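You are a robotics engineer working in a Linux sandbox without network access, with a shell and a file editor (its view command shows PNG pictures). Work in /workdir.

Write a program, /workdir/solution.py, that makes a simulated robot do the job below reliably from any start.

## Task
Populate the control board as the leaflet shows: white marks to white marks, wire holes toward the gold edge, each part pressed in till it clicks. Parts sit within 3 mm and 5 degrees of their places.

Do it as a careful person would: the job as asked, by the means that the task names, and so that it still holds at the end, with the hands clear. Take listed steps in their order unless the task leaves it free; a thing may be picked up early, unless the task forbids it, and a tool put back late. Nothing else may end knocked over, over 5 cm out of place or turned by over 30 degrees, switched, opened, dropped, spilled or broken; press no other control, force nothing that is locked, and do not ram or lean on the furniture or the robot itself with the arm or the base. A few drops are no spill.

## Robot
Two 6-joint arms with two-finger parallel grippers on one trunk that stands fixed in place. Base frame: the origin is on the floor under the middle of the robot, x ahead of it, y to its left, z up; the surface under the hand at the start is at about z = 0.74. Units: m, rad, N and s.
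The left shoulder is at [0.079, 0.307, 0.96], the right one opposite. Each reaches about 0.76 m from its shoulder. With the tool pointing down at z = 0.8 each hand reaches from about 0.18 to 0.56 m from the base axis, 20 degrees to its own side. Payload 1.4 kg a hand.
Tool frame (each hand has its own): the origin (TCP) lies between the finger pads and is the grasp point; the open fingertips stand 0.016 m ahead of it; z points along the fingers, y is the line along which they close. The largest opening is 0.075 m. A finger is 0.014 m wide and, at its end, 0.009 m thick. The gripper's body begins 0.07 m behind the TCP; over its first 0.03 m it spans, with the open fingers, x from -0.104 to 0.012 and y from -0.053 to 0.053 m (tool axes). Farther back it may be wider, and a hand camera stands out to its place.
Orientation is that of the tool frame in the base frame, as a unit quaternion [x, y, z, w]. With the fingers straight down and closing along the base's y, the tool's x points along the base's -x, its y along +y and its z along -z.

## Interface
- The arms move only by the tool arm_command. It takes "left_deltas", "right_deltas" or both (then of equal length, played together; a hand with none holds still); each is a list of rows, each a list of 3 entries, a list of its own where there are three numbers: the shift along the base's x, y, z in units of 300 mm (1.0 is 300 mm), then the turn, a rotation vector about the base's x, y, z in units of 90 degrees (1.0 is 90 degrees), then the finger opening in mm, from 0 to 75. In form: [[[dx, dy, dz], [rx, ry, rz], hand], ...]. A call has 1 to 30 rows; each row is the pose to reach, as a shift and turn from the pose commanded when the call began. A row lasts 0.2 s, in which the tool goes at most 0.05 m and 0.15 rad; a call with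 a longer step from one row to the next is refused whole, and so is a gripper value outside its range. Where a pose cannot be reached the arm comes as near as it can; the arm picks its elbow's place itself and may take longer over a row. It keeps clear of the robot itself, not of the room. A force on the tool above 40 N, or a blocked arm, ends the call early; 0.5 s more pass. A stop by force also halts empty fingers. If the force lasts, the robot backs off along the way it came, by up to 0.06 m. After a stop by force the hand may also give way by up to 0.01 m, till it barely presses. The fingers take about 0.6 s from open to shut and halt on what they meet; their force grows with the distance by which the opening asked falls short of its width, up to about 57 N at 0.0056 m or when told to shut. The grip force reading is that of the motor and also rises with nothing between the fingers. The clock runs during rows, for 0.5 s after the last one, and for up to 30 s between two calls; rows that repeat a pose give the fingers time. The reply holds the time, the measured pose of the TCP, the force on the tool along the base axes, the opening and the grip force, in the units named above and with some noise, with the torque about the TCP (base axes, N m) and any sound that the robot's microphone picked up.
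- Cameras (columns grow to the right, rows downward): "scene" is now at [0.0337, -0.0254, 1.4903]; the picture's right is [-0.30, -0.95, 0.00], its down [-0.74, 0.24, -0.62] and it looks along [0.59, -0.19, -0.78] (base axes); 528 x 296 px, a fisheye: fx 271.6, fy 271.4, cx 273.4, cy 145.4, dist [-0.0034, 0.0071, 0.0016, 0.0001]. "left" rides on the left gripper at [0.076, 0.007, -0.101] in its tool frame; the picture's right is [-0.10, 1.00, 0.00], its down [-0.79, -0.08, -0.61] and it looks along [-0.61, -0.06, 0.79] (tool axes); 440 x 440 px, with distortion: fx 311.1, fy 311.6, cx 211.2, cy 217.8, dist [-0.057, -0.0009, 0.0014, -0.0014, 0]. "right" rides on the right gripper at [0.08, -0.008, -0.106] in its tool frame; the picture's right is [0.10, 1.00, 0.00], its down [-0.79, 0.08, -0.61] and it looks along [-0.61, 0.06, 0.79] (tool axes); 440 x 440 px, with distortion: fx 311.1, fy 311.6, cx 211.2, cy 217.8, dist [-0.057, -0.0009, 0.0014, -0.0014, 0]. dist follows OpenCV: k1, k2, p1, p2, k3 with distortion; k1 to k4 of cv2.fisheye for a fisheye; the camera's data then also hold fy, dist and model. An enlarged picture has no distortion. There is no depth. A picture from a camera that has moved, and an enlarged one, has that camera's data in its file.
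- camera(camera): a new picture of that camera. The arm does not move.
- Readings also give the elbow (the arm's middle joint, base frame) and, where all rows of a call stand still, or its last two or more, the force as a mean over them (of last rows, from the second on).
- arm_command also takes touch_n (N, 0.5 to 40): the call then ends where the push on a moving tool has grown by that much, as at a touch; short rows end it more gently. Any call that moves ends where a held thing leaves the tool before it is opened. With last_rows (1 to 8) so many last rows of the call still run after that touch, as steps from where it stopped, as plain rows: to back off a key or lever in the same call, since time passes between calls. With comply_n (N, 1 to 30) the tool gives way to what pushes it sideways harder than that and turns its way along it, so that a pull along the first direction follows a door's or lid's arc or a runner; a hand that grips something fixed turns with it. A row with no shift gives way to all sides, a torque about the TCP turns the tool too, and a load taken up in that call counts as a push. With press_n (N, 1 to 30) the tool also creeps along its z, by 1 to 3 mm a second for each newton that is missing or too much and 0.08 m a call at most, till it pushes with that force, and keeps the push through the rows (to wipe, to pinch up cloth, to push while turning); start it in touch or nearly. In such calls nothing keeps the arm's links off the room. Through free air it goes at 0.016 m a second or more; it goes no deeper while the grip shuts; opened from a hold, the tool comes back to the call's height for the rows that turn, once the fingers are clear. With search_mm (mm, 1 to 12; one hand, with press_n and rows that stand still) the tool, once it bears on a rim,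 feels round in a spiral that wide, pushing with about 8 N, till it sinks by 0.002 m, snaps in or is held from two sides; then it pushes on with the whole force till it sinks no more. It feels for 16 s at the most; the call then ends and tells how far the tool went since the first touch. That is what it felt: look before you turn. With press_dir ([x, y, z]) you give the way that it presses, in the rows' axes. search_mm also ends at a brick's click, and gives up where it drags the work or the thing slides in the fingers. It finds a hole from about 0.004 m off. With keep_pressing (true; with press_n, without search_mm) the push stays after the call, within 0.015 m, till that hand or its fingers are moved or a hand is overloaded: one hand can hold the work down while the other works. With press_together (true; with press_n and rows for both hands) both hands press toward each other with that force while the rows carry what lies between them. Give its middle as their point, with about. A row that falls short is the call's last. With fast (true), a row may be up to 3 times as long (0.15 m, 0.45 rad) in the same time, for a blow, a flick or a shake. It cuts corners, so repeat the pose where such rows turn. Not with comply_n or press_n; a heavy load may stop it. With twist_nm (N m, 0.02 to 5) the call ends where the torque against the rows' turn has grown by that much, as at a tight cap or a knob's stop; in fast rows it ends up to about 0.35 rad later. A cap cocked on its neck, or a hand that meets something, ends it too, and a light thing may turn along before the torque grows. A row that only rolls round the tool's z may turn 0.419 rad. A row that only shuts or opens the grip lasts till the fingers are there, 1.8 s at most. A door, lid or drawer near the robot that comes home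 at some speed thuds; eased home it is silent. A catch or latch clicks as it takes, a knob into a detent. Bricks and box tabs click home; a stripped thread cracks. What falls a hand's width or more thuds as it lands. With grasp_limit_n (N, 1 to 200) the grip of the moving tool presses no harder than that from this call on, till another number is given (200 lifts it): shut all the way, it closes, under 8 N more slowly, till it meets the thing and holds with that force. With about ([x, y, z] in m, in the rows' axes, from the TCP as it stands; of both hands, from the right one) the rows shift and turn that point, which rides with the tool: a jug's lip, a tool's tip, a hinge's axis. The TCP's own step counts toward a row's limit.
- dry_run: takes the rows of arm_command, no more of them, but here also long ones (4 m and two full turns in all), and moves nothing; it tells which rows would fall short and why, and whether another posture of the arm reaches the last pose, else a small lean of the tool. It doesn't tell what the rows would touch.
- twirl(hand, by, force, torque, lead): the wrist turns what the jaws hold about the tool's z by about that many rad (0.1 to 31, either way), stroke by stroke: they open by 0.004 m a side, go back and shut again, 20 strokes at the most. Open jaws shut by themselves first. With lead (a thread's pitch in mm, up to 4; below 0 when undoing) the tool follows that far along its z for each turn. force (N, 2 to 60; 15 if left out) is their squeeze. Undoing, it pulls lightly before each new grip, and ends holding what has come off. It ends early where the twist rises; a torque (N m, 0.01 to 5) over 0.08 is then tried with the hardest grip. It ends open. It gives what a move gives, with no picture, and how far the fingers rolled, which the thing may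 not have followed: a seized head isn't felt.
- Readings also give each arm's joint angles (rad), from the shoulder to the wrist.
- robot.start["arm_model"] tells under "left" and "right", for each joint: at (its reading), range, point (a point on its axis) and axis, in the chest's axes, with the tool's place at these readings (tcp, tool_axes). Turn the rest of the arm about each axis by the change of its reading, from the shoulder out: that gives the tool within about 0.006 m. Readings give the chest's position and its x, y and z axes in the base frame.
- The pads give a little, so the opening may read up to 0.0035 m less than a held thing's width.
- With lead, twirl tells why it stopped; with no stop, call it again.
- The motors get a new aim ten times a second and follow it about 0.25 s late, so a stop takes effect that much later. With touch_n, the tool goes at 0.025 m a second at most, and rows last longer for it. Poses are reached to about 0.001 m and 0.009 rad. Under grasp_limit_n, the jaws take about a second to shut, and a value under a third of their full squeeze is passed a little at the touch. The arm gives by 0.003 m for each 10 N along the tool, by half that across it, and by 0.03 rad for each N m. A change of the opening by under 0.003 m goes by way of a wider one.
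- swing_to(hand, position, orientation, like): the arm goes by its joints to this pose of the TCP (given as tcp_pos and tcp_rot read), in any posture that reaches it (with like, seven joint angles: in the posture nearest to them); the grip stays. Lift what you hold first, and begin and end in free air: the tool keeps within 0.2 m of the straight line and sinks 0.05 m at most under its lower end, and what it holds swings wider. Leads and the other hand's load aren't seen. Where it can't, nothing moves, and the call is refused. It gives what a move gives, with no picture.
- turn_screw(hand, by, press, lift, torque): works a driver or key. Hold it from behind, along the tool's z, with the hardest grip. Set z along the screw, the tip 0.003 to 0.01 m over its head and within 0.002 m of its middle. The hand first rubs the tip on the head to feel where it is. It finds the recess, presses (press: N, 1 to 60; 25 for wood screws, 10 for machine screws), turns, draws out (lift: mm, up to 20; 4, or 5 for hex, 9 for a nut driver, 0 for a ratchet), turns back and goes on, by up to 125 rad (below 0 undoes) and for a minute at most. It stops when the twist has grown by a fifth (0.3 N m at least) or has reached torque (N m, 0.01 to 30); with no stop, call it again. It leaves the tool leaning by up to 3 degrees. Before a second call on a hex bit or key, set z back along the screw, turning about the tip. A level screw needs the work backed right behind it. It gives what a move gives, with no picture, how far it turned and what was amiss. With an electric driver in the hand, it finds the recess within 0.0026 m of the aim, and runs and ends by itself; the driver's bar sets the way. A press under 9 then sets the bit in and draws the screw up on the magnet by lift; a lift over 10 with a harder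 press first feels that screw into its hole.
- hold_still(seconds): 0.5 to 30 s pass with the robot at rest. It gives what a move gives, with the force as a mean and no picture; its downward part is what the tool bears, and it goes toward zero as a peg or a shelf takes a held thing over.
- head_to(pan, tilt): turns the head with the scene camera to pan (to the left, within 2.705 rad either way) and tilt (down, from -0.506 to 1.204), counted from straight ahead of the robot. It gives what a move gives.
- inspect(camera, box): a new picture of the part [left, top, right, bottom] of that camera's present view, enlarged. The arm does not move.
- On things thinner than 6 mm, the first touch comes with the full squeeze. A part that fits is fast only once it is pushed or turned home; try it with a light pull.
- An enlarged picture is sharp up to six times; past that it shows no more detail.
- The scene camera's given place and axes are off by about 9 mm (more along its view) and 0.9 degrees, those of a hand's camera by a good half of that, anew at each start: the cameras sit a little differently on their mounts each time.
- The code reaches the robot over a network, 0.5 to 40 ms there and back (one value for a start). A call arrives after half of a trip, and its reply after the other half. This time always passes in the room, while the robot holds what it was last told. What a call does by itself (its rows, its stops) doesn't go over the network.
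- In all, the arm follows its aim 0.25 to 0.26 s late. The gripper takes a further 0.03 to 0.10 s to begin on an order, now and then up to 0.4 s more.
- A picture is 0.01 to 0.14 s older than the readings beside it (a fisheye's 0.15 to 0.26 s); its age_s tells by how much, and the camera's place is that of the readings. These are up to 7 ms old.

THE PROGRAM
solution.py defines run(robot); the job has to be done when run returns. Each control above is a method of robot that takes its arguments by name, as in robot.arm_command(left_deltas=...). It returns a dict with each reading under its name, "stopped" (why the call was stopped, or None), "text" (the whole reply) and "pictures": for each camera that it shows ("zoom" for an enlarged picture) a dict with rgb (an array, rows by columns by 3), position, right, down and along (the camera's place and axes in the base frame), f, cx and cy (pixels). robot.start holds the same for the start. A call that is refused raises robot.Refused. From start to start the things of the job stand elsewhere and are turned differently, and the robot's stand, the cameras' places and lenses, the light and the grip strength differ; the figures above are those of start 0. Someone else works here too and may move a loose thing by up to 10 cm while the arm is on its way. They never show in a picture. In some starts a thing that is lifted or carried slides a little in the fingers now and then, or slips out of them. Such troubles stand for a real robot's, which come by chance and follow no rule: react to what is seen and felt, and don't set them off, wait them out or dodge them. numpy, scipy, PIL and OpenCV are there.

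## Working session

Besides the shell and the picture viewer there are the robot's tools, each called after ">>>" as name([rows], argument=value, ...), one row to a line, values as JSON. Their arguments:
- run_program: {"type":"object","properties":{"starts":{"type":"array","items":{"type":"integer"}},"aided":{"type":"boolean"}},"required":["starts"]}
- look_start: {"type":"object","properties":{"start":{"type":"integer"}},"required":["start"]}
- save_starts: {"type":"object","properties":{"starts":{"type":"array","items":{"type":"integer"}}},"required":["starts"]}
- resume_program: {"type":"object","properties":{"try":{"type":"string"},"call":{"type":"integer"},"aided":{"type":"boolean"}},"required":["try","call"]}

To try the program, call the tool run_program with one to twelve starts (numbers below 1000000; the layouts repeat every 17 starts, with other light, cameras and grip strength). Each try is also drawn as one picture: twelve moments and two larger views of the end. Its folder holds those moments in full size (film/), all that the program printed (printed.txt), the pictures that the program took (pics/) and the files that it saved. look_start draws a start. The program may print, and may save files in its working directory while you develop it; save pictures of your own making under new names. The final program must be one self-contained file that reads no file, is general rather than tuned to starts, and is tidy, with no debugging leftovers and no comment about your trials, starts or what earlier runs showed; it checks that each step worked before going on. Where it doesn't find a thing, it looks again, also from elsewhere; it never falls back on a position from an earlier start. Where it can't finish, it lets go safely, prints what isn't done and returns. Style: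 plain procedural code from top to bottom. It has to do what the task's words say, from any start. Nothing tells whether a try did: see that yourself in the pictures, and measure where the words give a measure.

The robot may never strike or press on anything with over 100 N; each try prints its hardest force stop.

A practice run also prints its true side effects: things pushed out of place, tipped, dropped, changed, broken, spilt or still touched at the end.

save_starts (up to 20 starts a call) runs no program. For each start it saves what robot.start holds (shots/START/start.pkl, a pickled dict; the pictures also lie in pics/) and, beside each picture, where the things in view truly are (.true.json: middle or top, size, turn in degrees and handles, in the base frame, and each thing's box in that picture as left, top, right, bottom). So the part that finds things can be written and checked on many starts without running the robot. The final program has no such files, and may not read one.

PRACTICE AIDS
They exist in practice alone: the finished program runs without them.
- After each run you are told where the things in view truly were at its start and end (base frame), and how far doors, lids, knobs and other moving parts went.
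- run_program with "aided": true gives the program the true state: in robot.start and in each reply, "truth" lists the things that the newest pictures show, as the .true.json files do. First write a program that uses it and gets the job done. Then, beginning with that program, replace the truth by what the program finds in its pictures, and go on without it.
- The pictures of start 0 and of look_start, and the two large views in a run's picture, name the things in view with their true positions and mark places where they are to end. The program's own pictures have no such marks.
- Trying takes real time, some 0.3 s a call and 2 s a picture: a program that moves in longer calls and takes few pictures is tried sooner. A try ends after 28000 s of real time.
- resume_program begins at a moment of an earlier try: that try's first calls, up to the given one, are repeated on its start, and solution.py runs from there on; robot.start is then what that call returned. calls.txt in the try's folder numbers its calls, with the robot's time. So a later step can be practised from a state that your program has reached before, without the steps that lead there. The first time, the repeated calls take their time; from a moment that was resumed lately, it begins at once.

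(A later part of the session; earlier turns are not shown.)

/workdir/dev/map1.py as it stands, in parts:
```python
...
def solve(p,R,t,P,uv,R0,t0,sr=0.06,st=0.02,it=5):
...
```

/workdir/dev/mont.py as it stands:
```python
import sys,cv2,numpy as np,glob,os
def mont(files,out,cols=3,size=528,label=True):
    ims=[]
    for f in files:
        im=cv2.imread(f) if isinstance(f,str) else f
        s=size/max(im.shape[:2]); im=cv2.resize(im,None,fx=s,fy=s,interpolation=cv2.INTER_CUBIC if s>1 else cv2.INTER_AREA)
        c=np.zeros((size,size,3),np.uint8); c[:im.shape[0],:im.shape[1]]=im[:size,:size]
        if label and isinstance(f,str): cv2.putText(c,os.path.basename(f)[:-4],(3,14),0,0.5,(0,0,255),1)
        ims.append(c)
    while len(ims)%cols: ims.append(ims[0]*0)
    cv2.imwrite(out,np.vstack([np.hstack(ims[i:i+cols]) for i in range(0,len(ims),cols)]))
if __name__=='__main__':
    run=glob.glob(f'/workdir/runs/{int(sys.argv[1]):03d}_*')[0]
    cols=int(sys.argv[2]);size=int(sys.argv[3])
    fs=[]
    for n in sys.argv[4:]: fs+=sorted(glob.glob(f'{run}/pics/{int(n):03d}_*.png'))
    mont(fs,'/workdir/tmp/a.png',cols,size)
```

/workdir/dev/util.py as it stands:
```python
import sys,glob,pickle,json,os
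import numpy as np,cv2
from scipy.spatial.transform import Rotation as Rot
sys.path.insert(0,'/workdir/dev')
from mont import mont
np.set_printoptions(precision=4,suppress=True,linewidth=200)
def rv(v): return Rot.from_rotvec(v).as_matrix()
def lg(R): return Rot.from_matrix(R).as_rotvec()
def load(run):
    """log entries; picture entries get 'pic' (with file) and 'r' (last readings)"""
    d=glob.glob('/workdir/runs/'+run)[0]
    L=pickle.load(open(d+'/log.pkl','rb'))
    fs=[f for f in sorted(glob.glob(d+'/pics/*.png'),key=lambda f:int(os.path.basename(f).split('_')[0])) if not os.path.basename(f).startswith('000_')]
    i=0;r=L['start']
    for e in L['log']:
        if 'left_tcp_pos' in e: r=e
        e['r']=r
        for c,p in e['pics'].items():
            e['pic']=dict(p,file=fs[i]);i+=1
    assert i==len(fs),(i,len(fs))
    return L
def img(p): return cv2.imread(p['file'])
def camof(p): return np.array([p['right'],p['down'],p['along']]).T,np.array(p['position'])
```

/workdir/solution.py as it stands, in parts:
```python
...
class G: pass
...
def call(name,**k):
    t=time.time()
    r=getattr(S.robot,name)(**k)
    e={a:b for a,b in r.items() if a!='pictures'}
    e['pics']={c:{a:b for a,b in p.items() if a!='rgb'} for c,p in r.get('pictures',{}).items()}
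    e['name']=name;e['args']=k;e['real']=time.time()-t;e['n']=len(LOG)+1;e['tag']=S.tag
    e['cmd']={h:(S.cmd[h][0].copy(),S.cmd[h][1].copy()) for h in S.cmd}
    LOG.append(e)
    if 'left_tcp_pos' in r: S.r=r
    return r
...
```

```bash
mkdir -p /workdir/src; cd /workdir; python3 - <<'E'
exec(open('/workdir/dev/util.py').read())
V,S,sd,out=pickle.load(open('/workdir/tmp/reg1.pkl','rb'))
c=np.array([0.0011,0.00055,0]);G=rv([0,0,0.0049]);s=0.9875
# check rotation sense with two points on the far PCB edge
for col,row in((100,49.3),(1030,53.6)): print(s*G@(np.array([0.1-row*0.00025,0.14-col*0.00025,0])-c))
W=s*(V-c)@G.T
for o in out: o['R']=G@o['R'];o['t']=s*G@(o['t']-c)
pickle.dump((W,S,sd,out),open('/workdir/tmp/reg2.pkl','wb'))
from scipy.spatial import cKDTree
d=cKDTree(W).query(W,2)[0][:,1]
keep=(W[:,0]>-0.066)&((S>8)|((d>0.003)&(sd<0.00013)))
keep|=(S>8)&(W[:,0]>-0.078)&(d>0.003)
print(keep.sum(),(S>8).sum())
K=np.round(W[keep,:2]*1e5).astype(int);K=K[np.lexsort((K[:,1],K[:,0]))]
import textwrap
body=textwrap.fill(' '.join('%d,%d'%tuple(k) for k in K),112,initial_indent='    ',subsequent_indent='    ')
open('/workdir/tmp/vias.txt','w').write(body);print(body[:300])
E
cat > src/00_head.py <<'E'
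"""Populate the control board in the order of its leaflet.

All places are given in the board's frame: the origin is the middle of the board's top face, z points up and
the gold edge lies toward -x. Lengths are in m, unless a table says mm.
"""
import cv2
import numpy as np
from scipy.spatial import cKDTree
from scipy.spatial.transform import Rotation

S = {}  # all that is known about the robot and the bench
SIDE = {"left": 1, "right": -1}
TABLE = -0.016
X, Y, Z = np.eye(3)


# ---------------------------------------------------------------- poses (4 x 4 matrices)

def rot(v):
    return cv2.Rodrigues(np.asarray(v, float))[0]


def rotvec(R):
    return Rotation.from_matrix(R).as_rotvec()


def pose(p=(0, 0, 0), R=np.eye(3)):
    T = np.eye(4)
    T[:3, :3], T[:3, 3] = R, p
    return T


def turn(axis, degrees):
    return pose(R=rot(np.radians(degrees) * axis))


def inv(T):
    return pose(-T[:3, :3].T @ T[:3, 3], T[:3, :3].T)


def apply(T, points):
    return np.asarray(points) @ T[:3, :3].T + T[:3, 3]


def nudge(T, d):
    """T turned about its own origin by d[:3] and shifted by d[3:]."""
    return pose(T[:3, 3] + d[3:], rot(d[:3]) @ T[:3, :3])


def gap(A, B):
    """The nudge that takes A to B."""
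    return np.r_[rotvec(B[:3, :3] @ A[:3, :3].T), B[:3, 3] - A[:3, 3]]


def raised(T, height):
    return pose([0, 0, height]) @ T


def norm(v):
    return np.linalg.norm(v, axis=-1)

E
cat > src/10_kin.py <<'E'

# ---------------------------------------------------------------- the arms' geometry

LOW = np.array([-2.583, -1.536, 0.035, -1.536, 0.035, -2.059])
HIGH = np.array([3.019, 2.059, 3.054, 1.536, 3.107, 2.059])
DOWN = turn(Y, 180)


def forward(hand, q):
    """The tool's pose in the robot's base frame, and each joint's axis and a point on it."""
    s = SIDE[hand]
    links = [([0.06, 0.3 * s, 0.96], -s * Z, 0), ([0.02, 0, 0], Y, 0), ([0, 0, 0.264], Y, np.pi / 2),
             ([0.245, 0, 0.06], Y, np.pi / 2), ([0, 0, -0.074], s * X, np.pi / 2), ([0, 0, 0], s * Z, 0)]
    T, axes, points = np.eye(4), [], []
    for (offset, axis, zero), angle in zip(links, q):
        T = T @ pose(offset, rot(axis * (angle - zero)))
        axes.append(T[:3, :3] @ axis)
        points.append(T[:3, 3])
    return T @ DOWN @ pose([0.044, 0, 0.1663]), np.array(axes), np.array(points)


def backward(hand, T):
    """Joint angles for tool poses (..., 4, 4) in the base frame; NaN where they are out of reach."""
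    s = SIDE[hand]
    x, z = T[..., :3, 0], T[..., :3, 2]
    w = T[..., :3, 3] - 0.1663 * z - 0.044 * x - [0.06, 0.3 * s, 0.96]
    a = np.arctan2(w[..., 1], w[..., 0])
    out = np.stack([np.cos(a), np.sin(a), 0 * a], -1)
    side = np.stack([-np.sin(a), np.cos(a), 0 * a], -1)
    b = np.arctan2(-(z * out).sum(-1), -z[..., 2])
    c = np.arcsin(np.clip((z * side).sum(-1), -1, 1))
    ahead = out * np.cos(b)[..., None] - Z * np.sin(b)[..., None]
    d = np.arctan2((T[..., :3, 1] * ahead).sum(-1) * -1, -(x * ahead).sum(-1))
    r = np.hypot(w[..., 0], w[..., 1]) - 0.02 + 0.074 * np.sin(b)
    h = w[..., 2] + 0.074 * np.cos(b)
    upper, fore = 0.264, np.hypot(0.245, 0.06)
    k = (r * r + h * h - upper ** 2 - fore ** 2) / (2 * upper * fore)
    bend = np.arccos(np.where(np.abs(k) < 1, k, np.nan))
    shoulder = np.arctan2(r, h) - np.arctan2(fore * np.sin(bend), upper + fore * np.cos(bend))
    elbow = bend + np.arctan2(0.06, 0.245)
    return np.stack([-s * a, shoulder, elbow, np.pi + b - shoulder - elbow, np.pi / 2 + s * c, s * d], -1)


def tool_at(hand, q):
    """Where the tool truly is when the motors read q."""
    arm = S[hand]
    return arm["base"] @ forward(hand, q + arm["offsets"])[0]


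def joints_for(hand, T):
    """What the motors read when the tool truly is at T."""
    arm = S[hand]
    return backward(hand, inv(arm["base"]) @ T) - arm["offsets"]


def room(hand, T):
    """How far (rad) the joints stay from their ends and the arm from its full stretch; below 0 out of reach."""
    q = joints_for(hand, T)
    ends = np.minimum(q - LOW, HIGH - q).min(-1)
    return np.nan_to_num(np.minimum(ends, (q[..., 2] - 0.4) / 2), nan=-1)


def joints(hand):
    return np.delete(S["now"][hand + "_joint angles"], 2)


def tool(hand):
    return tool_at(hand, joints(hand))


def read_pose(hand):
    now = S["now"]
    return pose(now[hand + "_tcp_pos"], Rotation.from_quat(now[hand + "_tcp_rot"]).as_matrix())

E
python3 - <<'E'
body=open('/workdir/tmp/vias.txt').read()
open('/workdir/src/20_board.py','w').write('''
# ---------------------------------------------------------------- pictures, and the board as a landmark

# The vias of the board's print (x, y in 0.01 mm).
VIAS = np.array([pair.split(",") + [0] for pair in """
'''+body+'''
    """.split()], float) * 1e-5
VIA_TREE = cKDTree(VIAS)


def given_pose(picture):
    return pose(picture["position"], np.array([picture["right"], picture["down"], picture["along"]]).T)


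def project(view, points):
    d = apply(inv(view["T"]), points)
    return d[..., :2] / d[..., 2:] * view["f"] + view["c"]


def on_plane(view, pixels, height):
    rays = np.c_[(pixels - view["c"]) / view["f"], np.ones(len(pixels))] @ view["T"][:3, :3].T
    eye = view["T"][:3, 3]
    return eye + rays * (height - eye[2]) / rays[:, 2:]


def pixel_slopes(view, points, pivot):
    """How the pixels of points move (n, 2, 6) when the points are nudged about the pivot."""
    d = apply(inv(view["T"]), points)
    A = np.zeros((len(d), 2, 3))
    A[:, 0, 0] = A[:, 1, 1] = 1 / d[:, 2]
    A[:, :, 2] = -d[:, :2] / d[:, 2:] ** 2
    A = view["f"] * A @ view["T"][:3, :3].T
    return np.concatenate([np.cross((points - pivot)[:, None], A), A], 2)


def top_view(view, corner, size, step, height):
    """The picture as seen from straight above; the row grows toward -x and the column toward -y."""
    K = np.array([[view["f"], 0, view["c"][0]], [0, view["f"], view["c"][1]], [0, 0, 1]])
    grid = np.c_[-step * Y, -step * X, np.r_[corner, height] - view["T"][:3, 3]]
    shape = round(size[1] / step), round(size[0] / step)
    return cv2.warpPerspective(view["rgb"], K @ view["T"][:3, :3].T @ grid, shape,
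                               flags=cv2.INTER_CUBIC | cv2.WARP_INVERSE_MAP)


def bright_dots(view):
    """The pixels of small bright dots on green ground, the clearest first."""
    step, corner = 0.00025, np.array([0.1, 0.14])
    top = top_view(view, corner, 2 * corner, step, 0).astype(np.float32)
    red, green, blue = cv2.split(top)
    soft = cv2.GaussianBlur(red, (0, 0), 2.4)
    xx, yy, xy = (cv2.Sobel(soft, -1, *order) for order in ((2, 0), (0, 2), (1, 1)))
    peak = -(xx + yy) / 2 - np.hypot((xx - yy) / 2, xy)
    ground = cv2.blur(np.float32((green > 1.06 * red + 3) & (green > 1.06 * blue)), (21, 21)) > 0.55
    i, j = np.nonzero(((peak == cv2.dilate(peak, np.ones((5, 5)))) & (peak > 2.3) & ground)[1:-1, 1:-1])
    best = np.argsort(-peak[i + 1, j + 1])[:220]
    i, j = i[best] + 1, j[best] + 1
    fine = [(a - b) / (2 * (a + b - 2 * peak[i, j]) - 1e-9)
            for a, b in ((peak[i - 1, j], peak[i + 1, j]), (peak[i, j - 1], peak[i, j + 1]))]
    return project(view, np.c_[corner - step * np.c_[i + fine[0], j + fine[1]], 0 * i])


def fit_vias(view, pixels, pairs, prior, doubt, tolerances):
    """Move the view's camera till its dots lie on vias; gives the view, its covariance and the matches' count."""
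    view, weight = dict(view), np.linalg.inv(doubt)
    for tolerance in tolerances:
        if pairs is None:
            distance, index = VIA_TREE.query(on_plane(view, pixels, 0), distance_upper_bound=tolerance)
            pairs = VIAS[index[distance < 1]], pixels[distance < 1]
        (points, seen), pairs = pairs, None
        for _ in range(3):
            miss = project(view, points) - seen
            J = -pixel_slopes(view, points, view["T"][:3, 3]).reshape(-1, 6)
            w = np.repeat(1 / (0.3 ** 2 + 0.3 * (miss ** 2).sum(1)), 2)
            H = J.T @ (J * w[:, None]) + weight
            view["T"] = nudge(view["T"], -np.linalg.solve(H, J.T @ (w * miss.ravel()) + weight @ gap(prior, view["T"])))
    return view, np.linalg.inv(H), int((norm(miss) < 0.7).sum())


def register(view, doubt, reach):
    """Find the camera's pose from the vias in its picture, which may lie up to reach from where they are expected.

    Gives the corrected view and its covariance, or None.
    """
    pixels = bright_dots(view)
    dots, guesses = on_plane(view, pixels, 0), []
    for dot in dots[:30]:
        near = norm(dots - dot) < 0.03
        anchors = VIAS[norm(VIAS - dot) < reach]
        if near.sum() < 5 or not len(anchors):
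            continue
        for degrees in (-6, -3, 0, 3, 6) if reach > 0.01 else (0,):
            for scale in (0.93, 1, 1.07) if reach > 0.01 else (1,):
                pattern = scale * apply(turn(Z, degrees), dots[near] - dot)
                distance, index = VIA_TREE.query(anchors[:, None] + pattern, distance_upper_bound=0.0015)
                score = np.exp(-(distance / 0.001) ** 2).sum(1)
                k = score.argmax()
                guesses.append((score[k], (VIAS[index[k][distance[k] < 1]], pixels[near][distance[k] < 1])))
    fits = [fit_vias(view, pixels, pairs, view["T"], doubt, (0, 0.0015, 0.001, 0.0006))
            for _, pairs in sorted(guesses, key=lambda guess: -guess[0])[:8]]
    if not fits:
        return None
    best = max(fits, key=lambda fit: fit[2])[0]
    best, cover, count = fit_vias(best, bright_dots(best), None, view["T"], doubt, (0.0007, 0.0005))
    return (best, cover) if count >= (20 if reach > 0.01 else 10) else None


def spread(radians, metres):
    return np.diag(np.repeat([radians, metres], 3) ** 2)

''')
E
cat > src/30_cal.py <<'E'

# ---------------------------------------------------------------- cameras and calibration

def call(name, **arguments):
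    reply = getattr(S["robot"], name)(**arguments)
    if "left_tcp_pos" in reply:
        S["now"] = reply
    return reply


def enlarge(camera, middle, half):
    """An enlarged picture round a pixel of the camera's plain view, with the camera's pose as best known."""
    height, width = S["lens"][camera]["rgb"].shape[:2]
    u, v = np.clip(middle, half, [width - half, height - half]).astype(int).tolist()
    picture = call("inspect", camera=camera, box=[u - half, v - half, u + half, v + half])["pictures"]["zoom"]
    T = S["scene"] if camera == "scene" else tool(camera) @ S[camera]["mount"]
    return {"rgb": picture["rgb"], "f": picture["f"], "c": np.array([picture["cx"], picture["cy"]]), "T": T,
            "given": given_pose(picture)}


def zoom(camera, point, radius):
    """An enlarged picture that shows a ball of this radius round the point."""
    lens = S["lens"][camera]
    d = apply(inv(S["scene"] if camera == "scene" else tool(camera) @ S[camera]["mount"]), point)
    slope = norm(d[:2]) / d[2] + 1e-9
    bent = np.arctan(slope) if camera == "scene" else slope * (1 + lens["dist"][0] * slope ** 2)
    middle = [lens["cx"], lens["cy"]] + lens["f"] * d[:2] / d[2] * bent / slope
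    height, width = lens["rgb"].shape[:2]
    return enlarge(camera, middle, int(np.clip(lens["f"] * radius / norm(d), width / 12, height / 2)))


def find_board():
    """Aim the head at the bench and fix the scene camera's pose, and roughly the robot's, from the board."""
    for pan, tilt in ((0, 1.0), (0.15, 1.1), (-0.15, 0.9)):
        call("head_to", pan=pan, tilt=tilt)
        red, green, blue = cv2.split(np.float32(call("camera", camera="scene")["pictures"]["scene"]["rgb"]))
        mask = np.uint8((green > 1.3 * red) & (green > 1.15 * blue))
        count, _, stats, middles = cv2.connectedComponentsWithStats(cv2.morphologyEx(mask, cv2.MORPH_CLOSE, np.ones((7, 7))))
        if count < 2:
            continue
        view = enlarge("scene", middles[1 + stats[1:, cv2.CC_STAT_AREA].argmax()], 52)
        view["T"] = view["given"]
        middle = on_plane(view, np.array([view["rgb"].shape[1::-1]]) / 2, 0.74 - TABLE)[0]
        view["T"] = pose(-middle) @ view["given"]
        found = register(view, spread(0.03, 0.03), 0.04)
        if found:
            S["scene"] = found[0]["T"]
            eye = S["scene"][:3, 3] - view["given"][:3, 3]
            return pose([eye[0], eye[1], TABLE - 0.74])
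    return None


def calibrate(hand):
    """Fit the joints' offsets, the camera's mount and the arm's base to all of this hand's views of the board."""
    arm = S[hand]
    weight = np.diag(1 / np.repeat([0.012, 0.05, 0.012, 0.007, 0.015], 3) ** 2)
    for _ in range(3):
        H, slope = weight.copy(), -weight @ arm["fit"]
        for q, seen, cover in arm["views"]:
            T, axes, points = forward(hand, q + arm["offsets"])
            eye = T @ arm["mount"]
            J = np.zeros((6, 15))
            J[:, :6] = np.c_[axes, np.cross(axes, eye[:3, 3] - points)].T
            J[:3, 6:9] = J[3:, 9:12] = T[:3, :3]
            J[3:, 12:] = np.eye(3)
            trust = np.linalg.inv(cover + 0.0015 ** 2 * J[:, :6] @ J[:, :6].T + spread(0.001, 0.0004))
            miss = gap(arm["base"] @ eye, seen)
            trust /= 1 + miss @ trust @ miss / 30
            H, slope = H + J.T @ trust @ J, slope + J.T @ trust @ miss
        arm["fit"] = arm["fit"] + np.linalg.solve(H, slope)
        arm["offsets"] = arm["fit"][:6]
        arm["mount"] = nudge(arm["given mount"], arm["fit"][6:12])
        arm["base"] = pose(arm["fit"][12:]) @ S["base"]


def sight_board(hand, point, radius=0.07):
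    """Measure the hand camera's pose from the vias round a point of the board; gives the view, or None."""
    arm = S[hand]
    view = zoom(hand, point, radius)
    found = register(view, spread(0.06, 0.02), 0.04 if len(arm["views"]) < 4 else 0.009)
    if found:
        arm["views"].append((joints(hand), found[0]["T"], found[1]))
        calibrate(hand)
    return found and found[0]


def set_up(robot):
    start = robot.start
    S.update(robot=robot, now=start, lens=start["pictures"], scene=np.eye(4))
    for hand in SIDE:
        mount = inv(read_pose(hand)) @ given_pose(start["pictures"][hand])
        S[hand] = {"base": np.eye(4), "offsets": np.zeros(6), "fit": np.zeros(15), "views": [], "mount": mount,
                   "given mount": mount, "aim": read_pose(hand), "opening": 75}

E
cat > dev/hook.py <<'E'

# ======== development logging (not part of the final program)
import pickle, time, os, traceback
LOG = []
_call = call
def call(name, **k):
    t = time.time()
    r = _call(name, **k)
    e = {a: b for a, b in r.items() if a != "pictures"}
    e["pics"] = {c: {a: b for a, b in p.items() if a != "rgb"} for c, p in r.get("pictures", {}).items()}
    e.update(name=name, args=k, real=time.time() - t, n=len(LOG) + 1, tag=S.get("tag"), scene=S["scene"],
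             arms={h: {a: (b.copy() if hasattr(b, "copy") else b) for a, b in S[h].items() if a != "views"} for h in SIDE if h in S})
    LOG.append(e)
    return r
def note(**k):
    LOG[-1].setdefault("note", {}).update(k)
def snapshot():
    return pickle.dumps({k: v for k, v in S.items() if k not in ("robot", "now")})
_run = run
def run(robot):
    np.set_printoptions(precision=2, suppress=True, linewidth=200)
    try:
        _run(robot)
    except Exception:
        print(traceback.format_exc())
    finally:
        pickle.dump({"start": {a: b for a, b in robot.start.items() if a != "pictures"}, "log": LOG, "S": snapshot()}, open("log.pkl", "wb"))
E
cat > dev/exp_common.py <<'E'

def rows_to(hand, T, step=0.04, rest=0):
    d = gap(S[hand]["aim"], T)
    n = int(max(1, np.ceil(max(norm(d[3:]) / step, norm(d[:3]) / 0.14))))
    return [nudge(S[hand]["aim"], d * min(1, i / n)) for i in range(1, n + 1 + rest)]
def play(hand, poses, **k):
    arm = S[hand]
    for i in range(0, len(poses), 30):
        part = poses[i:i + 30]
        rows = [[list(d[3:] / 0.3), list(d[:3] / (np.pi / 2)), arm["opening"]] for d in (gap(arm["aim"], T) for T in part)]
        arm["aim"] = part[-1]
        r = call("arm_command", **{hand + "_deltas": rows}, **k)
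        if r["stopped"] or "reach" in r["text"]: print("!!", len(LOG), r["stopped"], [l for l in r["text"].split("\n") if "reach" in l])
    return r
def nominal(hand, T): return forward(hand, joints_for(hand, T))[0]
def go(hand, T, **k): return play(hand, rows_to(hand, nominal(hand, T), rest=1), **k)
def ori(yaw=0, pitch=0, roll=0): return turn(Z, yaw) @ turn(Y, pitch) @ turn(X, roll) @ DOWN
def park(hand): play(hand, rows_to(hand, pose([0.12, SIDE[hand] * 0.56, 1.0]) @ ori(SIDE[hand] * 75)))
HULL=np.array([[x,y,z] for x in(-0.104,0.012) for y in(-0.053,0.053) for z in(-0.07,-0.1)]+[[x,y,z] for x in(0.06,0.11) for y in(-0.03,0.03) for z in(-0.08,-0.13)]+[[0,y,0.016] for y in(-0.045,0.045)])
def path_ok(h, T, zmin=0.055, m=0.06):
    A = tool(h); d = gap(A, T)
    for t in np.linspace(0.1, 1, 10):
        B = nudge(A, d * t); P = apply(B, HULL)
        if room(h, B) < m or P[:, 2].min() < zmin or P[:, 0].max() > 0.25: return False
    return True
def ready(hand): return S["base"] @ pose([0.34, SIDE[hand] * 0.2, 0.9]) @ ori(-SIDE[hand] * 20)
def look_from(hand, point, R, dist):
    look = R[:3, :3] @ np.array([-0.4, 0, 0.92])
    return pose(point - look * dist - R[:3, :3] @ S[hand]["mount"][:3, 3]) @ R
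def start_up(robot, n=12, hands=("left", "right")):
    set_up(robot)
    for h in SIDE: park(h)
    S["base"] = find_board()
    rng = np.random.default_rng(0)
    for h in SIDE: S[h]["base"] = S["base"]
    for h in hands:
        go(h, ready(h))
        while len(S[h]["views"]) < n:
            R = pose(R=rot(np.r_[rng.normal(0, 0.3, 2), 0])) @ ori(rng.uniform(-150, 150))
            P = np.array([0, SIDE[h] * 0.03, 0]); T = look_from(h, P, R, rng.uniform(0.2, 0.28))
            if not path_ok(h, T, 0.07) or room(h, T) < 0.15: continue
            go(h, T); e = tool(h) @ S[h]["mount"]; v = sight_board(h, P, 0.085)
            if v is None: print("no reg", len(LOG))
        print(h, np.degrees(S[h]["fit"][:9]), S[h]["fit"][9:] * 1e3)
        go(h, ready(h)); park(h)
E
cat > dev/exp1.py <<'E'
def run(robot):
    start_up(robot, hands=("left",))
    h = "left"
    go(h, ready(h))
    T = pose([0.0, 0.06, 0.04]) @ ori(-20)
    go(h, raised(T, 0.05)); go(h, T)
    def meas(tag):
        v = zoom(h, np.array([-0.02, 0.06, 0]), 0.05)
        f = register(v, spread(0.06, 0.02), 0.009)
        S["tag"] = tag
        note(tag=tag, true=f and f[0]["T"] @ inv(S[h]["mount"]), aim=S[h]["aim"], q=joints(h))
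    meas("0")
    for i in range(3):
        play(h, [S[h]["aim"]] * 3); meas("still")
    for name, ax in (("x", X), ("y", Y), ("z", Z)):
        for s in [1] * 7 + [-1] * 12 + [1] * 5:
            play(h, [pose(ax * s * 0.001) @ S[h]["aim"]]); meas(name)
    A = S[h]["aim"]; rng = np.random.default_rng(1)
    for k in range(8):
        play(h, rows_to(h, pose(rng.normal(0, 0.01, 3) + [0, 0, 0.01]) @ A)); play(h, rows_to(h, A, step=0.01)); meas("ret")
    q = backward(h, A)
    for k in range(8):
        play(h, rows_to(h, pose(rng.normal(0, 0.01, 3) + [0, 0, 0.01]) @ A)); play(h, rows_to(h, A, step=0.01))
        amp = np.array([0.008, 0.018, -0.018, 0.015, 0.012, 0.012])
        play(h, [forward(h, q + amp * (-1) ** i * (1 - i / 12))[0] for i in range(13)]); meas("dither")
    for k in range(4):
        play(h, rows_to(h, pose(rng.normal(0, 0.01, 3) + [0, 0, 0.01]) @ A)); play(h, rows_to(h, A, step=0.01))
        play(h, [forward(h, q + amp * (-1) ** (i // 2) * (1 - i // 2 / 10))[0] for i in range(21)]); meas("dither2")
    play(h, rows_to(h, raised(A, 0.02)))
    for i in range(12):
        play(h, [raised(S[h]["aim"], -0.002)]); meas("down")
E
cat > mk.sh <<'E'
#!/bin/bash
# usage: mk.sh file...  -> solution.py = src + given dev files + hook
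cd /workdir; cat src/*.py "$@" dev/hook.py > solution.py; python3 -c "import ast;ast.parse(open('solution.py').read())"
E
chmod +x mk.sh; ./mk.sh dev/exp_common.py dev/exp1.py; python3 - <<'E'
exec(open('/workdir/solution.py').read())
rng=np.random.default_rng(0)
for h in SIDE:
    for i in range(4):
        q=np.array([0,0.7,1.4,0.5,1.57,0])+rng.uniform(-.7,.7,6)*[1,1,1,1,1,2.5]
        print((backward(h,forward(h,q)[0])-q).round(5))
print(forward('right',[0.6, 0.873, 1.197, 1.091, 1.567, -0.965])[0][:3,3],forward('left',[0.469, 0.435, 1.81, 0.838, 1.422, -1.091])[0][:3,3])
E
```

```text
[0.0849 0.1134 0.    ]
[ 0.085  -0.1162  0.    ]
136 153
    -7765,10776 -7415,-10127 -7415,-9709 -6023,-4317 -5963,-3045 -5930,1274 -5763,-6054 -5689,-4075 -4802,-9704
    -4649,8400 -4648,1550 -4616,9651 -4555,-2943 -4524,-5944 -4389,1433 -4194,-845 -4089,5137 -3943,5845
    -3910,10013 -3836,5378 -3686,1724 -3542,-5547 -3499,11195 -3474,4345 -3444,1010
[ 0. -0.  0. -0.  0.  0.]
[0. 0. 0. 0. 0. 0.]
[ 0. -0.  0. -0.  0. -0.]
[ 0. -0.  0. -0.  0. -0.]
[0. 0. 0. 0. 0. 0.]
[-0.  0.  0.  0.  0.  0.]
[-0.  0.  0. -0.  0. -0.]
[-0.  0.  0. -0.  0. -0.]
[ 0.44024458 -0.08292022  0.82511331] [0.38219656 0.15237555 0.84831944]
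```

>>> run_program(starts=[15])

```text
start 15: the program ran to its end; ended at 252 s after 283 calls; force stops 0; side effects: none; picture: runs/008_start15/film.png
truly, at the start (base frame, m): long chip middle [0.583, 0.354, 0.745], turned 23.0 degrees; short chip middle [0.608, 0.123, 0.745], turned 47.0 degrees; round blue capacitor middle [0.48, -0.26, 0.767], turned -144.0 degrees; round blue capacitor middle [0.48, -0.31, 0.767], turned -144.0 degrees; round blue capacitor middle [0.48, -0.36, 0.767], turned -144.0 degrees; black plug-in relay middle [0.399, 0.451, 0.755], turned 42.0 degrees; orange plug-in relay middle [0.558, 0.255, 0.755], turned 62.0 degrees; orange plug-in relay middle [0.349, 0.349, 0.755], turned 85.0 degrees; black plug-in relay middle [0.316, 0.108, 0.755], turned -66.0 degrees; green terminal plug middle [0.672, -0.101, 0.751], turned 124.0 degrees; grey terminal plug middle [0.306, -0.348, 0.751], turned -21.0 degrees; white spacer middle [0.484, 0.144, 0.754], turned -144.0 degrees; display module middle [0.419, 0.261, 0.745], turned 172.0 degrees
truly, at the end (base frame, m): long chip middle [0.583, 0.354, 0.745], turned 23.0 degrees; short chip middle [0.608, 0.123, 0.745], turned 47.0 degrees; round blue capacitor middle [0.48, -0.26, 0.767], turned -144.0 degrees; round blue capacitor middle [0.48, -0.31, 0.767], turned -144.0 degrees; round blue capacitor middle [0.48, -0.36, 0.767], turned -144.0 degrees; black plug-in relay middle [0.399, 0.451, 0.755], turned 42.0 degrees; orange plug-in relay middle [0.349, 0.349, 0.755], turned 85.0 degrees; black plug-in relay middle [0.316, 0.108, 0.755], turned -66.0 degrees; green terminal plug middle [0.672, -0.101, 0.751], turned 124.0 degrees; grey terminal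 plug middle [0.306, -0.348, 0.751], turned -21.0 degrees; white spacer middle [0.484, 0.144, 0.754], turned -144.0 degrees; display module middle [0.419, 0.261, 0.745], turned 172.0 degrees; control board middle [0.44, -0.03, 0.763], turned -90.0 degrees; leaflet middle [0.826, -0.037, 0.873], turned -97.0 degrees
left [-0.06 -0.25  0.37  0.35  0.85  2.02 -0.11  0.22 -0.11] [ 5.23 -0.28 -6.    2.05 -6.54 -1.82]
!! 219 None ["left hand out of reach, approached as far as the arm can: row 1 (row 1: the arm can't take that pose from this posture; short by 0.008 m and 0.0 rad)"]
```

```bash
cd /workdir; cat > dev/an1.py <<'E'
import sys
exec(open('/workdir/dev/util.py').read())
L=load(sys.argv[1])
exec(open('/workdir/solution.py').read().split('# ======== dev')[0])
np.set_printoptions(precision=1,suppress=True,linewidth=200,floatmode='fixed',sign=' ')
N=[dict(e['note'],r=e['r']) for e in L['log'] if 'note' in e]
T0=N[0]['true'];A0=N[0]['aim']
for n in N:
    if n['true'] is None: print(n['tag'],None);continue
    print('%7s'%n['tag'],(n['aim'][:3,3]-A0[:3,3])*1e3,'true',gap(T0,n['true'])[3:]*1e3,'deg',np.degrees(gap(T0,n['true'])[:3]),'qerr',(backward('left',n['aim'])-n['q'])*1e3)
E
python3 dev/an1.py 008_start15
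```

```text
      0 [ 0.0  0.0  0.0] true [ 0.0  0.0  0.0] deg [-0.0 -0.0  0.0] qerr [ -2.2   8.3  22.7 -15.5   3.9   3.3]
  still [ 0.0  0.0  0.0] true [-0.2  0.1 -0.2] deg [ 0.0  0.0 -0.0] qerr [ -2.2   8.3  22.7 -16.5   3.9   3.3]
  still [ 0.0  0.0  0.0] true [-0.2  0.1 -0.4] deg [ 0.0  0.0 -0.0] qerr [ -2.2   8.3  22.7 -16.5   3.9   3.3]
  still [ 0.0  0.0  0.0] true [-0.3  0.1 -0.5] deg [ 0.1  0.1 -0.0] qerr [ -2.2   8.3  22.7 -16.5   3.9   3.3]
      x [ 1.0  0.0  0.0] true [-0.8  0.3 -1.9] deg [ 0.2  0.2 -0.0] qerr [ -3.3  10.9  11.6 -11.1   3.9   2.2]
      x [ 2.0  0.0  0.0] true [-0.4  0.1 -2.8] deg [ 0.2  0.3 -0.0] qerr [ -3.4   7.7  12.3 -12.5   3.9   1.1]
      x [ 3.0  0.0  0.0] true [-0.1 -0.1 -3.6] deg [ 0.3  0.4 -0.0] qerr [ -2.5   8.6   7.7 -10.9   3.9   0.0]
      x [ 4.0  0.0  0.0] true [ 0.9 -0.8 -3.5] deg [ 0.3  0.3 -0.0] qerr [ -3.6   9.6  10.0 -10.1   2.9  -1.1]
      x [ 5.0  0.0  0.0] true [ 1.5 -1.1 -3.3] deg [ 0.2  0.3 -0.0] qerr [-4.7  9.8  6.9 -9.1  2.9 -2.2]
      x [ 6.0  0.0  0.0] true [ 2.3 -1.6 -4.1] deg [ 0.3  0.3 -0.0] qerr [-3.8 11.0  3.6 -5.1  2.9 -3.2]
      x [ 7.0  0.0  0.0] true [ 2.6 -1.5 -4.0] deg [ 0.3  0.3  0.0] qerr [-4.9 15.5 -4.1 -1.8  2.9 -4.3]
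      x [ 6.0  0.0  0.0] true [ 2.7 -1.5 -4.0] deg [ 0.3  0.3  0.0] qerr [-3.8  9.0  8.6 -8.1  2.9 -3.2]
      x [ 5.0  0.0  0.0] true [ -1.6   1.8 -14.6] deg [ 0.8  1.1  0.0] qerr [ -0.7   2.8 -24.1  14.9   2.9  -1.2]
      x [ 4.0  0.0  0.0] true [ 2.2 -0.4 -6.9] deg [ 0.4  0.5  0.1] qerr [  0.4  -4.4  21.0 -12.1   2.9  -0.1]
      x [ 3.0  0.0  0.0] true [ -3.3   3.4 -17.3] deg [ 1.1  1.5  0.1] qerr [  1.5  -9.4 -11.3   7.1   2.9   1.0]
      x [ 2.0  0.0  0.0] true [ -4.6   4.4 -19.3] deg [ 1.2  1.6  0.1] qerr [  0.6 -11.3 -16.7   9.5   2.9   1.1]
      x [ 1.0  0.0  0.0] true [ -4.6   4.4 -19.3] deg [ 1.1  1.6  0.1] qerr [  3.7 -17.1  -5.4   3.9   2.9   3.2]
      x [ 0.0  0.0  0.0] true [ -5.4   5.0 -18.5] deg [ 1.2  1.6  0.1] qerr [  2.8 -13.7  -7.3   4.5   2.9   4.3]
      x [-1.0  0.0  0.0] true [ -6.6   5.7 -18.8] deg [ 1.2  1.7  0.1] qerr [  1.9 -11.3 -11.4   7.2   2.9   4.4]
      x [-2.0  0.0  0.0] true [ -7.0   5.9 -19.1] deg [ 1.2  1.6  0.1] qerr [  3.0 -14.8  -9.8   7.9   2.9   5.6]
      x [-3.0  0.0  0.0] true [ -7.3   6.2 -19.9] deg [ 1.2  1.7  0.1] qerr [  2.1 -18.2  -6.3   7.8   2.9   6.7]
      x [-4.0  0.0  0.0] true [ -8.5   7.0 -19.3] deg [ 1.2  1.7  0.1] qerr [  3.2 -15.4  -9.9   7.8   3.0   7.8]
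      x [-5.0  0.0  0.0] true [ -9.8   7.8 -19.4] deg [ 1.2  1.7  0.1] qerr [  4.4  -9.7 -16.8  11.8   3.0   8.9]
      x [-4.0  0.0  0.0] true [ -9.8   7.8 -19.3] deg [ 1.2  1.7  0.1] qerr [  3.2  -6.4 -26.9  14.8   3.0   7.8]
      x [-3.0  0.0  0.0] true [ -8.5   6.9 -17.9] deg [ 1.1  1.4  0.1] qerr [  4.1  -1.2 -30.3  16.8   2.9   6.7]
      x [-2.0  0.0  0.0] true [ -8.2   6.6 -17.5] deg [ 1.1  1.4  0.1] qerr [  3.0   4.2 -39.8  22.9   2.9   5.6]
      x [-1.0  0.0  0.0] true [ -5.3   4.7 -13.0] deg [ 0.7  0.8  0.1] qerr [  1.9   9.7 -30.4  20.2   2.9   4.4]
      x [ 0.0  0.0  0.0] true [ -5.2   4.7 -13.0] deg [ 0.7  0.8  0.1] qerr [  2.8  15.3 -41.3  25.5   2.9   3.3]
      y [ 0.0  1.0  0.0] true [ -5.2   4.7 -12.9] deg [ 0.7  0.8  0.1] qerr [  1.1  11.5 -33.9  21.9   2.9   2.7]
      y [ 0.0  2.0  0.0] true [ -5.1   4.7 -12.9] deg [ 0.7  0.8  0.1] qerr [ -0.5   7.8 -26.6  18.4   2.9   1.1]
      y [ 0.0  3.0  0.0] true [ -5.0   4.8 -12.9] deg [ 0.6  0.8  0.1] qerr [ -0.1   4.1 -19.5  14.9   2.9  -0.6]
      y [ 0.0  4.0  0.0] true [ -5.6   5.5 -13.9] deg [ 0.8  0.9  0.1] qerr [ -0.8   0.5 -18.4  14.5   2.9  -2.2]
      y [ 0.0  5.0  0.0] true [ -5.1   6.3 -14.0] deg [ 0.8  0.9  0.1] qerr [ -2.4  -3.1 -11.4  11.1   2.9  -1.8]
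      y [ 0.0  6.0  0.0] true [ -6.3   8.2 -16.0] deg [ 0.9  1.3  0.1] qerr [ -0.0  -4.7 -12.5   9.8   2.8  -1.5]
      y [ 0.0  7.0  0.0] true [ -7.8  10.2 -18.5] deg [ 1.2  1.5  0.1] qerr [  0.3  -6.2 -21.7  11.5   2.8  -1.1]
      y [ 0.0  6.0  0.0] true [ -7.7  10.3 -18.4] deg [ 1.1  1.5  0.1] qerr [  2.0  -2.7 -28.5  16.8   2.8   0.5]
      y [ 0.0  5.0  0.0] true [ -7.3  10.1 -17.9] deg [ 1.1  1.5  0.1] qerr [  1.6   0.9 -33.4  18.1   2.9   2.2]
      y [ 0.0  4.0  0.0] true [ -7.0   9.8 -17.5] deg [ 1.1  1.4  0.1] qerr [  3.2   4.5 -39.4  19.5   2.9   3.8]
      y [ 0.0  3.0  0.0] true [-0.9  5.8 -5.3] deg [ 0.4  0.4  0.1] qerr [ 0.9  6.1  7.5 -6.1  2.9  5.4]
      y [ 0.0  2.0  0.0] true [-0.8  5.2 -4.7] deg [ 0.4  0.4  0.1] qerr [ 1.5  9.8  4.4 -6.6  2.9  5.1]
      y [ 0.0  1.0  0.0] true [-0.5  4.6 -4.7] deg [ 0.3  0.3  0.1] qerr [ 3.1  9.5  2.1 -5.1  2.9  6.7]
      y [ 0.0 -0.0  0.0] true [ 0.5  3.5 -4.6] deg [ 0.3  0.3  0.1] qerr [ 2.8  5.3 10.7 -8.5  2.9  6.3]
      y [ 0.0 -1.0  0.0] true [ 0.0  2.8 -4.6] deg [ 0.3  0.2  0.0] qerr [ 2.4 10.1  3.2 -4.9  2.9  8.0]
      y [ 0.0 -2.0  0.0] true [-0.5  0.9 -4.7] deg [ 0.3  0.3  0.0] qerr [ 1.0  9.0  4.6 -4.2  2.9  6.6]
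      y [ 0.0 -3.0  0.0] true [ 0.2 -0.1 -4.9] deg [ 0.3  0.3  0.0] qerr [ 2.6  5.9 10.8 -7.4  3.0  6.2]
      y [ 0.0 -4.0  0.0] true [ 0.8 -0.9 -4.9] deg [ 0.2  0.2  0.0] qerr [  2.2   1.9  17.0 -10.6   3.0   7.8]
      y [ 0.0 -5.0  0.0] true [ 0.3 -1.7 -4.8] deg [ 0.3  0.3  0.0] qerr [ 1.9  6.0 10.0 -6.7  3.0  7.4]
      y [ 0.0 -4.0  0.0] true [ 0.3 -1.8 -4.8] deg [ 0.3  0.3  0.0] qerr [  0.2   1.9  18.0 -10.6   3.0   5.8]
      y [ 0.0 -3.0  0.0] true [ 0.2 -1.8 -4.9] deg [ 0.3  0.3  0.0] qerr [ -1.4  -2.1  25.8 -14.4   3.0   4.2]
      y [ 0.0 -2.0  0.0] true [ -5.6   2.1 -16.8] deg [ 1.0  1.3  0.0] qerr [ -1.0  -5.0 -18.4  12.8   2.9   2.6]
      y [ 0.0 -1.0  0.0] true [ -5.6   2.1 -16.8] deg [ 1.0  1.3  0.0] qerr [ -2.6  -8.9 -10.8   8.1   2.9   1.0]
      y [ 0.0 -0.0  0.0] true [ -7.9   3.6 -20.6] deg [ 1.3  1.7  0.0] qerr [ -2.2 -10.7 -22.3  14.5   2.9  -0.7]
      z [ 0.0 -0.0  1.0] true [ -7.8   3.6 -20.4] deg [ 1.3  1.7  0.0] qerr [ -4.2 -11.7 -22.4  17.6   2.9  -0.7]
      z [ 0.0 -0.0  2.0] true [ -7.8   3.6 -19.6] deg [ 1.3  1.7  0.0] qerr [ -2.2 -10.6 -24.6  17.7   2.9  -0.7]
      z [ 0.0 -0.0  3.0] true [ -8.1   3.8 -19.4] deg [ 1.3  1.7  0.0] qerr [ -2.2 -11.6 -26.8  18.8   2.9  -0.7]
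      z [ 0.0 -0.0  4.0] true [ -8.0   3.7 -19.2] deg [ 1.3  1.7  0.0] qerr [ -2.2 -12.5 -28.0  19.9   2.9  -0.7]
      z [ 0.0 -0.0  5.0] true [ -8.2   3.9 -18.1] deg [ 1.3  1.8  0.0] qerr [ -2.2 -13.4 -26.3  20.1   2.9  -0.7]
      z [ 0.0 -0.0  6.0] true [ -8.3   4.0 -18.0] deg [ 1.3  1.8  0.0] qerr [ -2.2 -14.2 -28.6  21.3   2.9  -0.7]
      z [ 0.0 -0.0  7.0] true [ -8.4   4.1 -16.9] deg [ 1.4  1.8  0.0] qerr [ -2.2 -12.1 -30.9  20.4   2.9  -0.7]
      z [ 0.0 -0.0  6.0] true [ -8.4   4.0 -16.8] deg [ 1.4  1.8  0.0] qerr [ -4.2 -11.2 -28.6  19.3   2.9  -0.7]
      z [ 0.0 -0.0  5.0] true [ -7.1   3.2 -15.2] deg [ 1.2  1.5  0.0] qerr [ -2.2 -11.4 -19.3  14.1   2.9  -0.7]
      z [ 0.0 -0.0  4.0] true [ -7.0   3.1 -15.2] deg [ 1.2  1.5  0.0] qerr [ -2.2 -10.5 -17.0  12.9   2.9  -0.7]
      z [ 0.0 -0.0  3.0] true [ -7.0   3.1 -15.1] deg [ 1.2  1.5  0.0] qerr [ -2.2  -8.6 -14.8   9.8   2.9  -0.7]
      z [ 0.0 -0.0  2.0] true [ -6.4   2.8 -15.3] deg [ 1.1  1.4  0.0] qerr [ -2.2  -7.6 -14.6  10.7   2.9  -0.7]
      z [ 0.0 -0.0  1.0] true [ -6.4   2.8 -15.3] deg [ 1.1  1.4  0.0] qerr [ -2.2  -6.7 -12.4   7.6   2.9  -0.7]
      z [ 0.0 -0.0  0.0] true [ -6.1   2.5 -15.5] deg [ 1.0  1.3  0.0] qerr [ -2.2  -5.7 -10.3   5.5   2.9  -0.7]
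      z [ 0.0 -0.0 -1.0] true [ -7.1   3.2 -18.1] deg [ 1.2  1.4  0.0] qerr [ -2.2  -4.8 -20.2  11.4   2.9  -0.7]
      z [ 0.0 -0.0 -2.0] true [ -7.1   3.2 -18.1] deg [ 1.2  1.4  0.0] qerr [ -2.2  -3.8 -18.2   8.4   2.9  -0.7]
      z [ 0.0 -0.0 -3.0] true [ -5.8   2.4 -18.5] deg [ 0.9  1.1  0.0] qerr [ -2.2  -2.7 -16.1  12.3   2.9  -0.7]
      z [ 0.0 -0.0 -4.0] true [ -5.8   2.4 -18.8] deg [ 0.9  1.1  0.0] qerr [ -2.2  -1.7 -16.1  11.3   2.9  -0.7]
      z [ 0.0 -0.0 -5.0] true [ -6.5   2.9 -20.7] deg [ 1.0  1.2  0.0] qerr [ -2.2  -0.7 -21.2  13.3   2.9  -0.7]
      z [ 0.0 -0.0 -4.0] true [-2.9  0.5 -9.7] deg [ 0.6  0.7  0.0] qerr [ -1.2  -2.7  21.9 -20.7   2.9  -0.7]
      z [ 0.0 -0.0 -3.0] true [-3.4  0.8 -9.4] deg [ 0.7  0.8  0.0] qerr [ -1.2  -2.7  21.9 -20.7   2.9  -0.7]
      z [ 0.0 -0.0 -2.0] true [-3.3  0.8 -9.4] deg [ 0.7  0.8  0.0] qerr [ -1.2  -3.8  19.8 -17.6   2.9  -0.7]
      z [ 0.0 -0.0 -1.0] true [-3.0  0.6 -8.1] deg [ 0.7  0.8  0.0] qerr [ -1.2  -4.8  22.8 -18.6   2.9  -0.7]
      z [ 0.0 -0.0  0.0] true [-2.9  0.6 -8.2] deg [ 0.7  0.8  0.0] qerr [ -1.2  -5.7  19.7 -13.5   2.9  -0.7]
    ret [ 0.0 -0.0  0.0] true [-0.2  6.0 -5.3] deg [ 0.6  0.7  0.2] qerr [  5.8   3.3  12.7 -15.5   2.9   8.3]
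    ret [ 0.0 -0.0  0.0] true [-0.9  4.5 -4.6] deg [ 0.4  0.4  0.0] qerr [ 2.8 12.3 -3.3 -2.5  2.9  8.3]
    ret [ 0.0 -0.0  0.0] true [-0.1  3.8 -2.2] deg [ 0.3  0.1  0.1] qerr [ 2.8 15.3  1.7 -6.5  2.9  6.3]
    ret [ 0.0 -0.0  0.0] true [ 0.9  2.7 -1.7] deg [ 0.3  0.2  0.1] qerr [  2.8   3.3  26.7 -20.5   2.9   6.3]
    ret [ 0.0 -0.0  0.0] true [-1.9 -2.1 -3.1] deg [ 0.2  0.0  0.0] qerr [-4.2  6.3 13.7 -8.5  2.9 -2.7]
    ret [ 0.0 -0.0  0.0] true [ -4.3   2.8 -13.2] deg [ 1.2  1.5  0.1] qerr [ -1.2 -20.7  27.7 -22.5   2.9   1.3]
    ret [ 0.0 -0.0  0.0] true [-4.3 -0.1 -3.2] deg [ 0.5  0.4  0.1] qerr [-2.2 12.3  3.7 -9.5  2.9 -3.7]
    ret [ 0.0 -0.0  0.0] true [-1.4  5.2 -4.0] deg [ 0.6  0.6  0.1] qerr [  4.8  10.3   3.7 -11.5   2.9   8.3]
 dither [-0.0  0.0  0.0] true [-1.8  2.4 -7.8] deg [ 0.8  0.7 -0.0] qerr [  0.8  -6.7  24.7 -18.5   0.9   3.3]
 dither [-0.0  0.0  0.0] true [ 1.3  1.7 -2.9] deg [ 0.8  0.3  0.2] qerr [ -1.2 -12.7  54.7 -37.5  -3.1   1.3]
 dither [-0.0  0.0  0.0] true [ -9.9   3.2 -10.1] deg [ 1.3  1.4 -0.2] qerr [ -6.2  15.3 -33.3   2.5   0.9  -2.7]
 dither [-0.0  0.0  0.0] true [-9.1  3.8 -8.8] deg [ 1.0  0.8  0.2] qerr [ -6.2  31.3 -57.3  19.5   0.9  -5.7]
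 dither [-0.0  0.0  0.0] true [-12.3   5.4 -15.9] deg [ 1.4  1.4  0.0] qerr [ -4.2  27.3 -80.3  35.5  -1.1  -3.7]
 dither [-0.0  0.0  0.0] true [-10.6   6.3 -15.7] deg [ 1.2  0.8  0.1] qerr [ -4.2  38.3 -97.3  54.5  -4.1  -2.7]
 dither [-0.0  0.0  0.0] true [-10.3   5.7 -12.7] deg [ 1.0  0.8 -0.0] qerr [ -4.2  40.3 -87.3  42.5  -1.1  -0.7]
 dither [-0.0  0.0  0.0] true [ -9.1   5.1 -10.2] deg [ 1.0  0.6  0.2] qerr [ -2.2  40.3 -78.3  35.5  -3.1  -3.7]
dither2 [-0.0  0.0  0.0] true [-10.7   6.4 -15.7] deg [ 1.0  0.9  0.2] qerr [  -4.2   41.3 -101.3   56.5   -1.1   -3.7]
dither2 [-0.0  0.0  0.0] true [ -9.7   5.8 -11.8] deg [ 1.0  0.7 -0.0] qerr [ -4.2  41.3 -85.3  42.5  -3.1  -0.7]
dither2 [-0.0  0.0  0.0] true [-10.3   5.2 -10.0] deg [ 1.1  0.9  0.0] qerr [ -4.2  36.3 -73.3  28.5  -1.1  -2.7]
dither2 [-0.0  0.0  0.0] true [-10.5   5.5 -10.2] deg [ 1.2  1.1  0.1] qerr [ -4.2  34.3 -69.3  23.5  -1.1  -2.7]
   down [ 0.0 -0.0 18.0] true [-8.6  4.2  8.0] deg [ 1.2  1.1  0.1] qerr [ -4.2  19.9 -40.1   8.7  -1.1  -2.7]
   down [ 0.0 -0.0 16.0] true [-8.9  4.4  3.0] deg [ 1.2  1.1  0.1] qerr [ -4.2  23.2 -55.6  23.9  -1.1  -2.7]
   down [ 0.0 -0.0 14.0] true [-9.0  4.5  1.9] deg [ 1.2  1.0  0.1] qerr [ -2.2  24.5 -55.3  22.2  -1.1  -2.7]
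   down [ 0.0 -0.0 12.0] true [-8.5  4.2  1.1] deg [ 1.1  0.9  0.1] qerr [ -4.2  26.0 -54.2  21.6  -1.1  -2.7]
   down [ 0.0 -0.0 10.0] true [-8.9  4.4 -0.9] deg [ 1.1  1.0  0.1] qerr [ -2.2  27.5 -56.2  23.1  -1.1  -2.7]
   down [ 0.0 -0.0  8.0] true [-9.2  4.7 -2.5] deg [ 1.1  1.0  0.1] qerr [ -4.2  29.1 -58.3  20.6  -1.1  -2.7]
   down [ 0.0 -0.0  6.0] true [-8.4  4.2 -3.0] deg [ 1.0  0.8  0.1] qerr [ -2.2  30.8 -54.6  21.3  -1.1  -2.7]
   down [ 0.0 -0.0  4.0] true [-8.0  3.9 -3.4] deg [ 0.9  0.7  0.1] qerr [ -2.2  32.5 -50.0  17.9  -1.1  -2.7]
   down [ 0.0 -0.0  2.0] true [-8.3  4.1 -5.6] deg [ 0.9  0.7  0.1] qerr [ -2.2  34.4 -56.6  20.7  -1.1  -2.7]
   down [ 0.0 -0.0  0.0] true [-8.0  3.9 -7.4] deg [ 0.8  0.6  0.1] qerr [ -2.2  36.3 -59.3  25.5  -1.1  -2.7]
   down [ 0.0 -0.0 -2.0] true [-11.7   6.4 -17.7] deg [ 1.2  1.1  0.1] qerr [ -2.2  38.2 -97.2  50.4  -1.1  -2.7]
   down [ 0.0 -0.0 -4.0] true [-11.1   6.1 -17.2] deg [ 1.1  0.9  0.1] qerr [ -4.2  40.3 -91.1  42.3  -1.1  -2.7]
```

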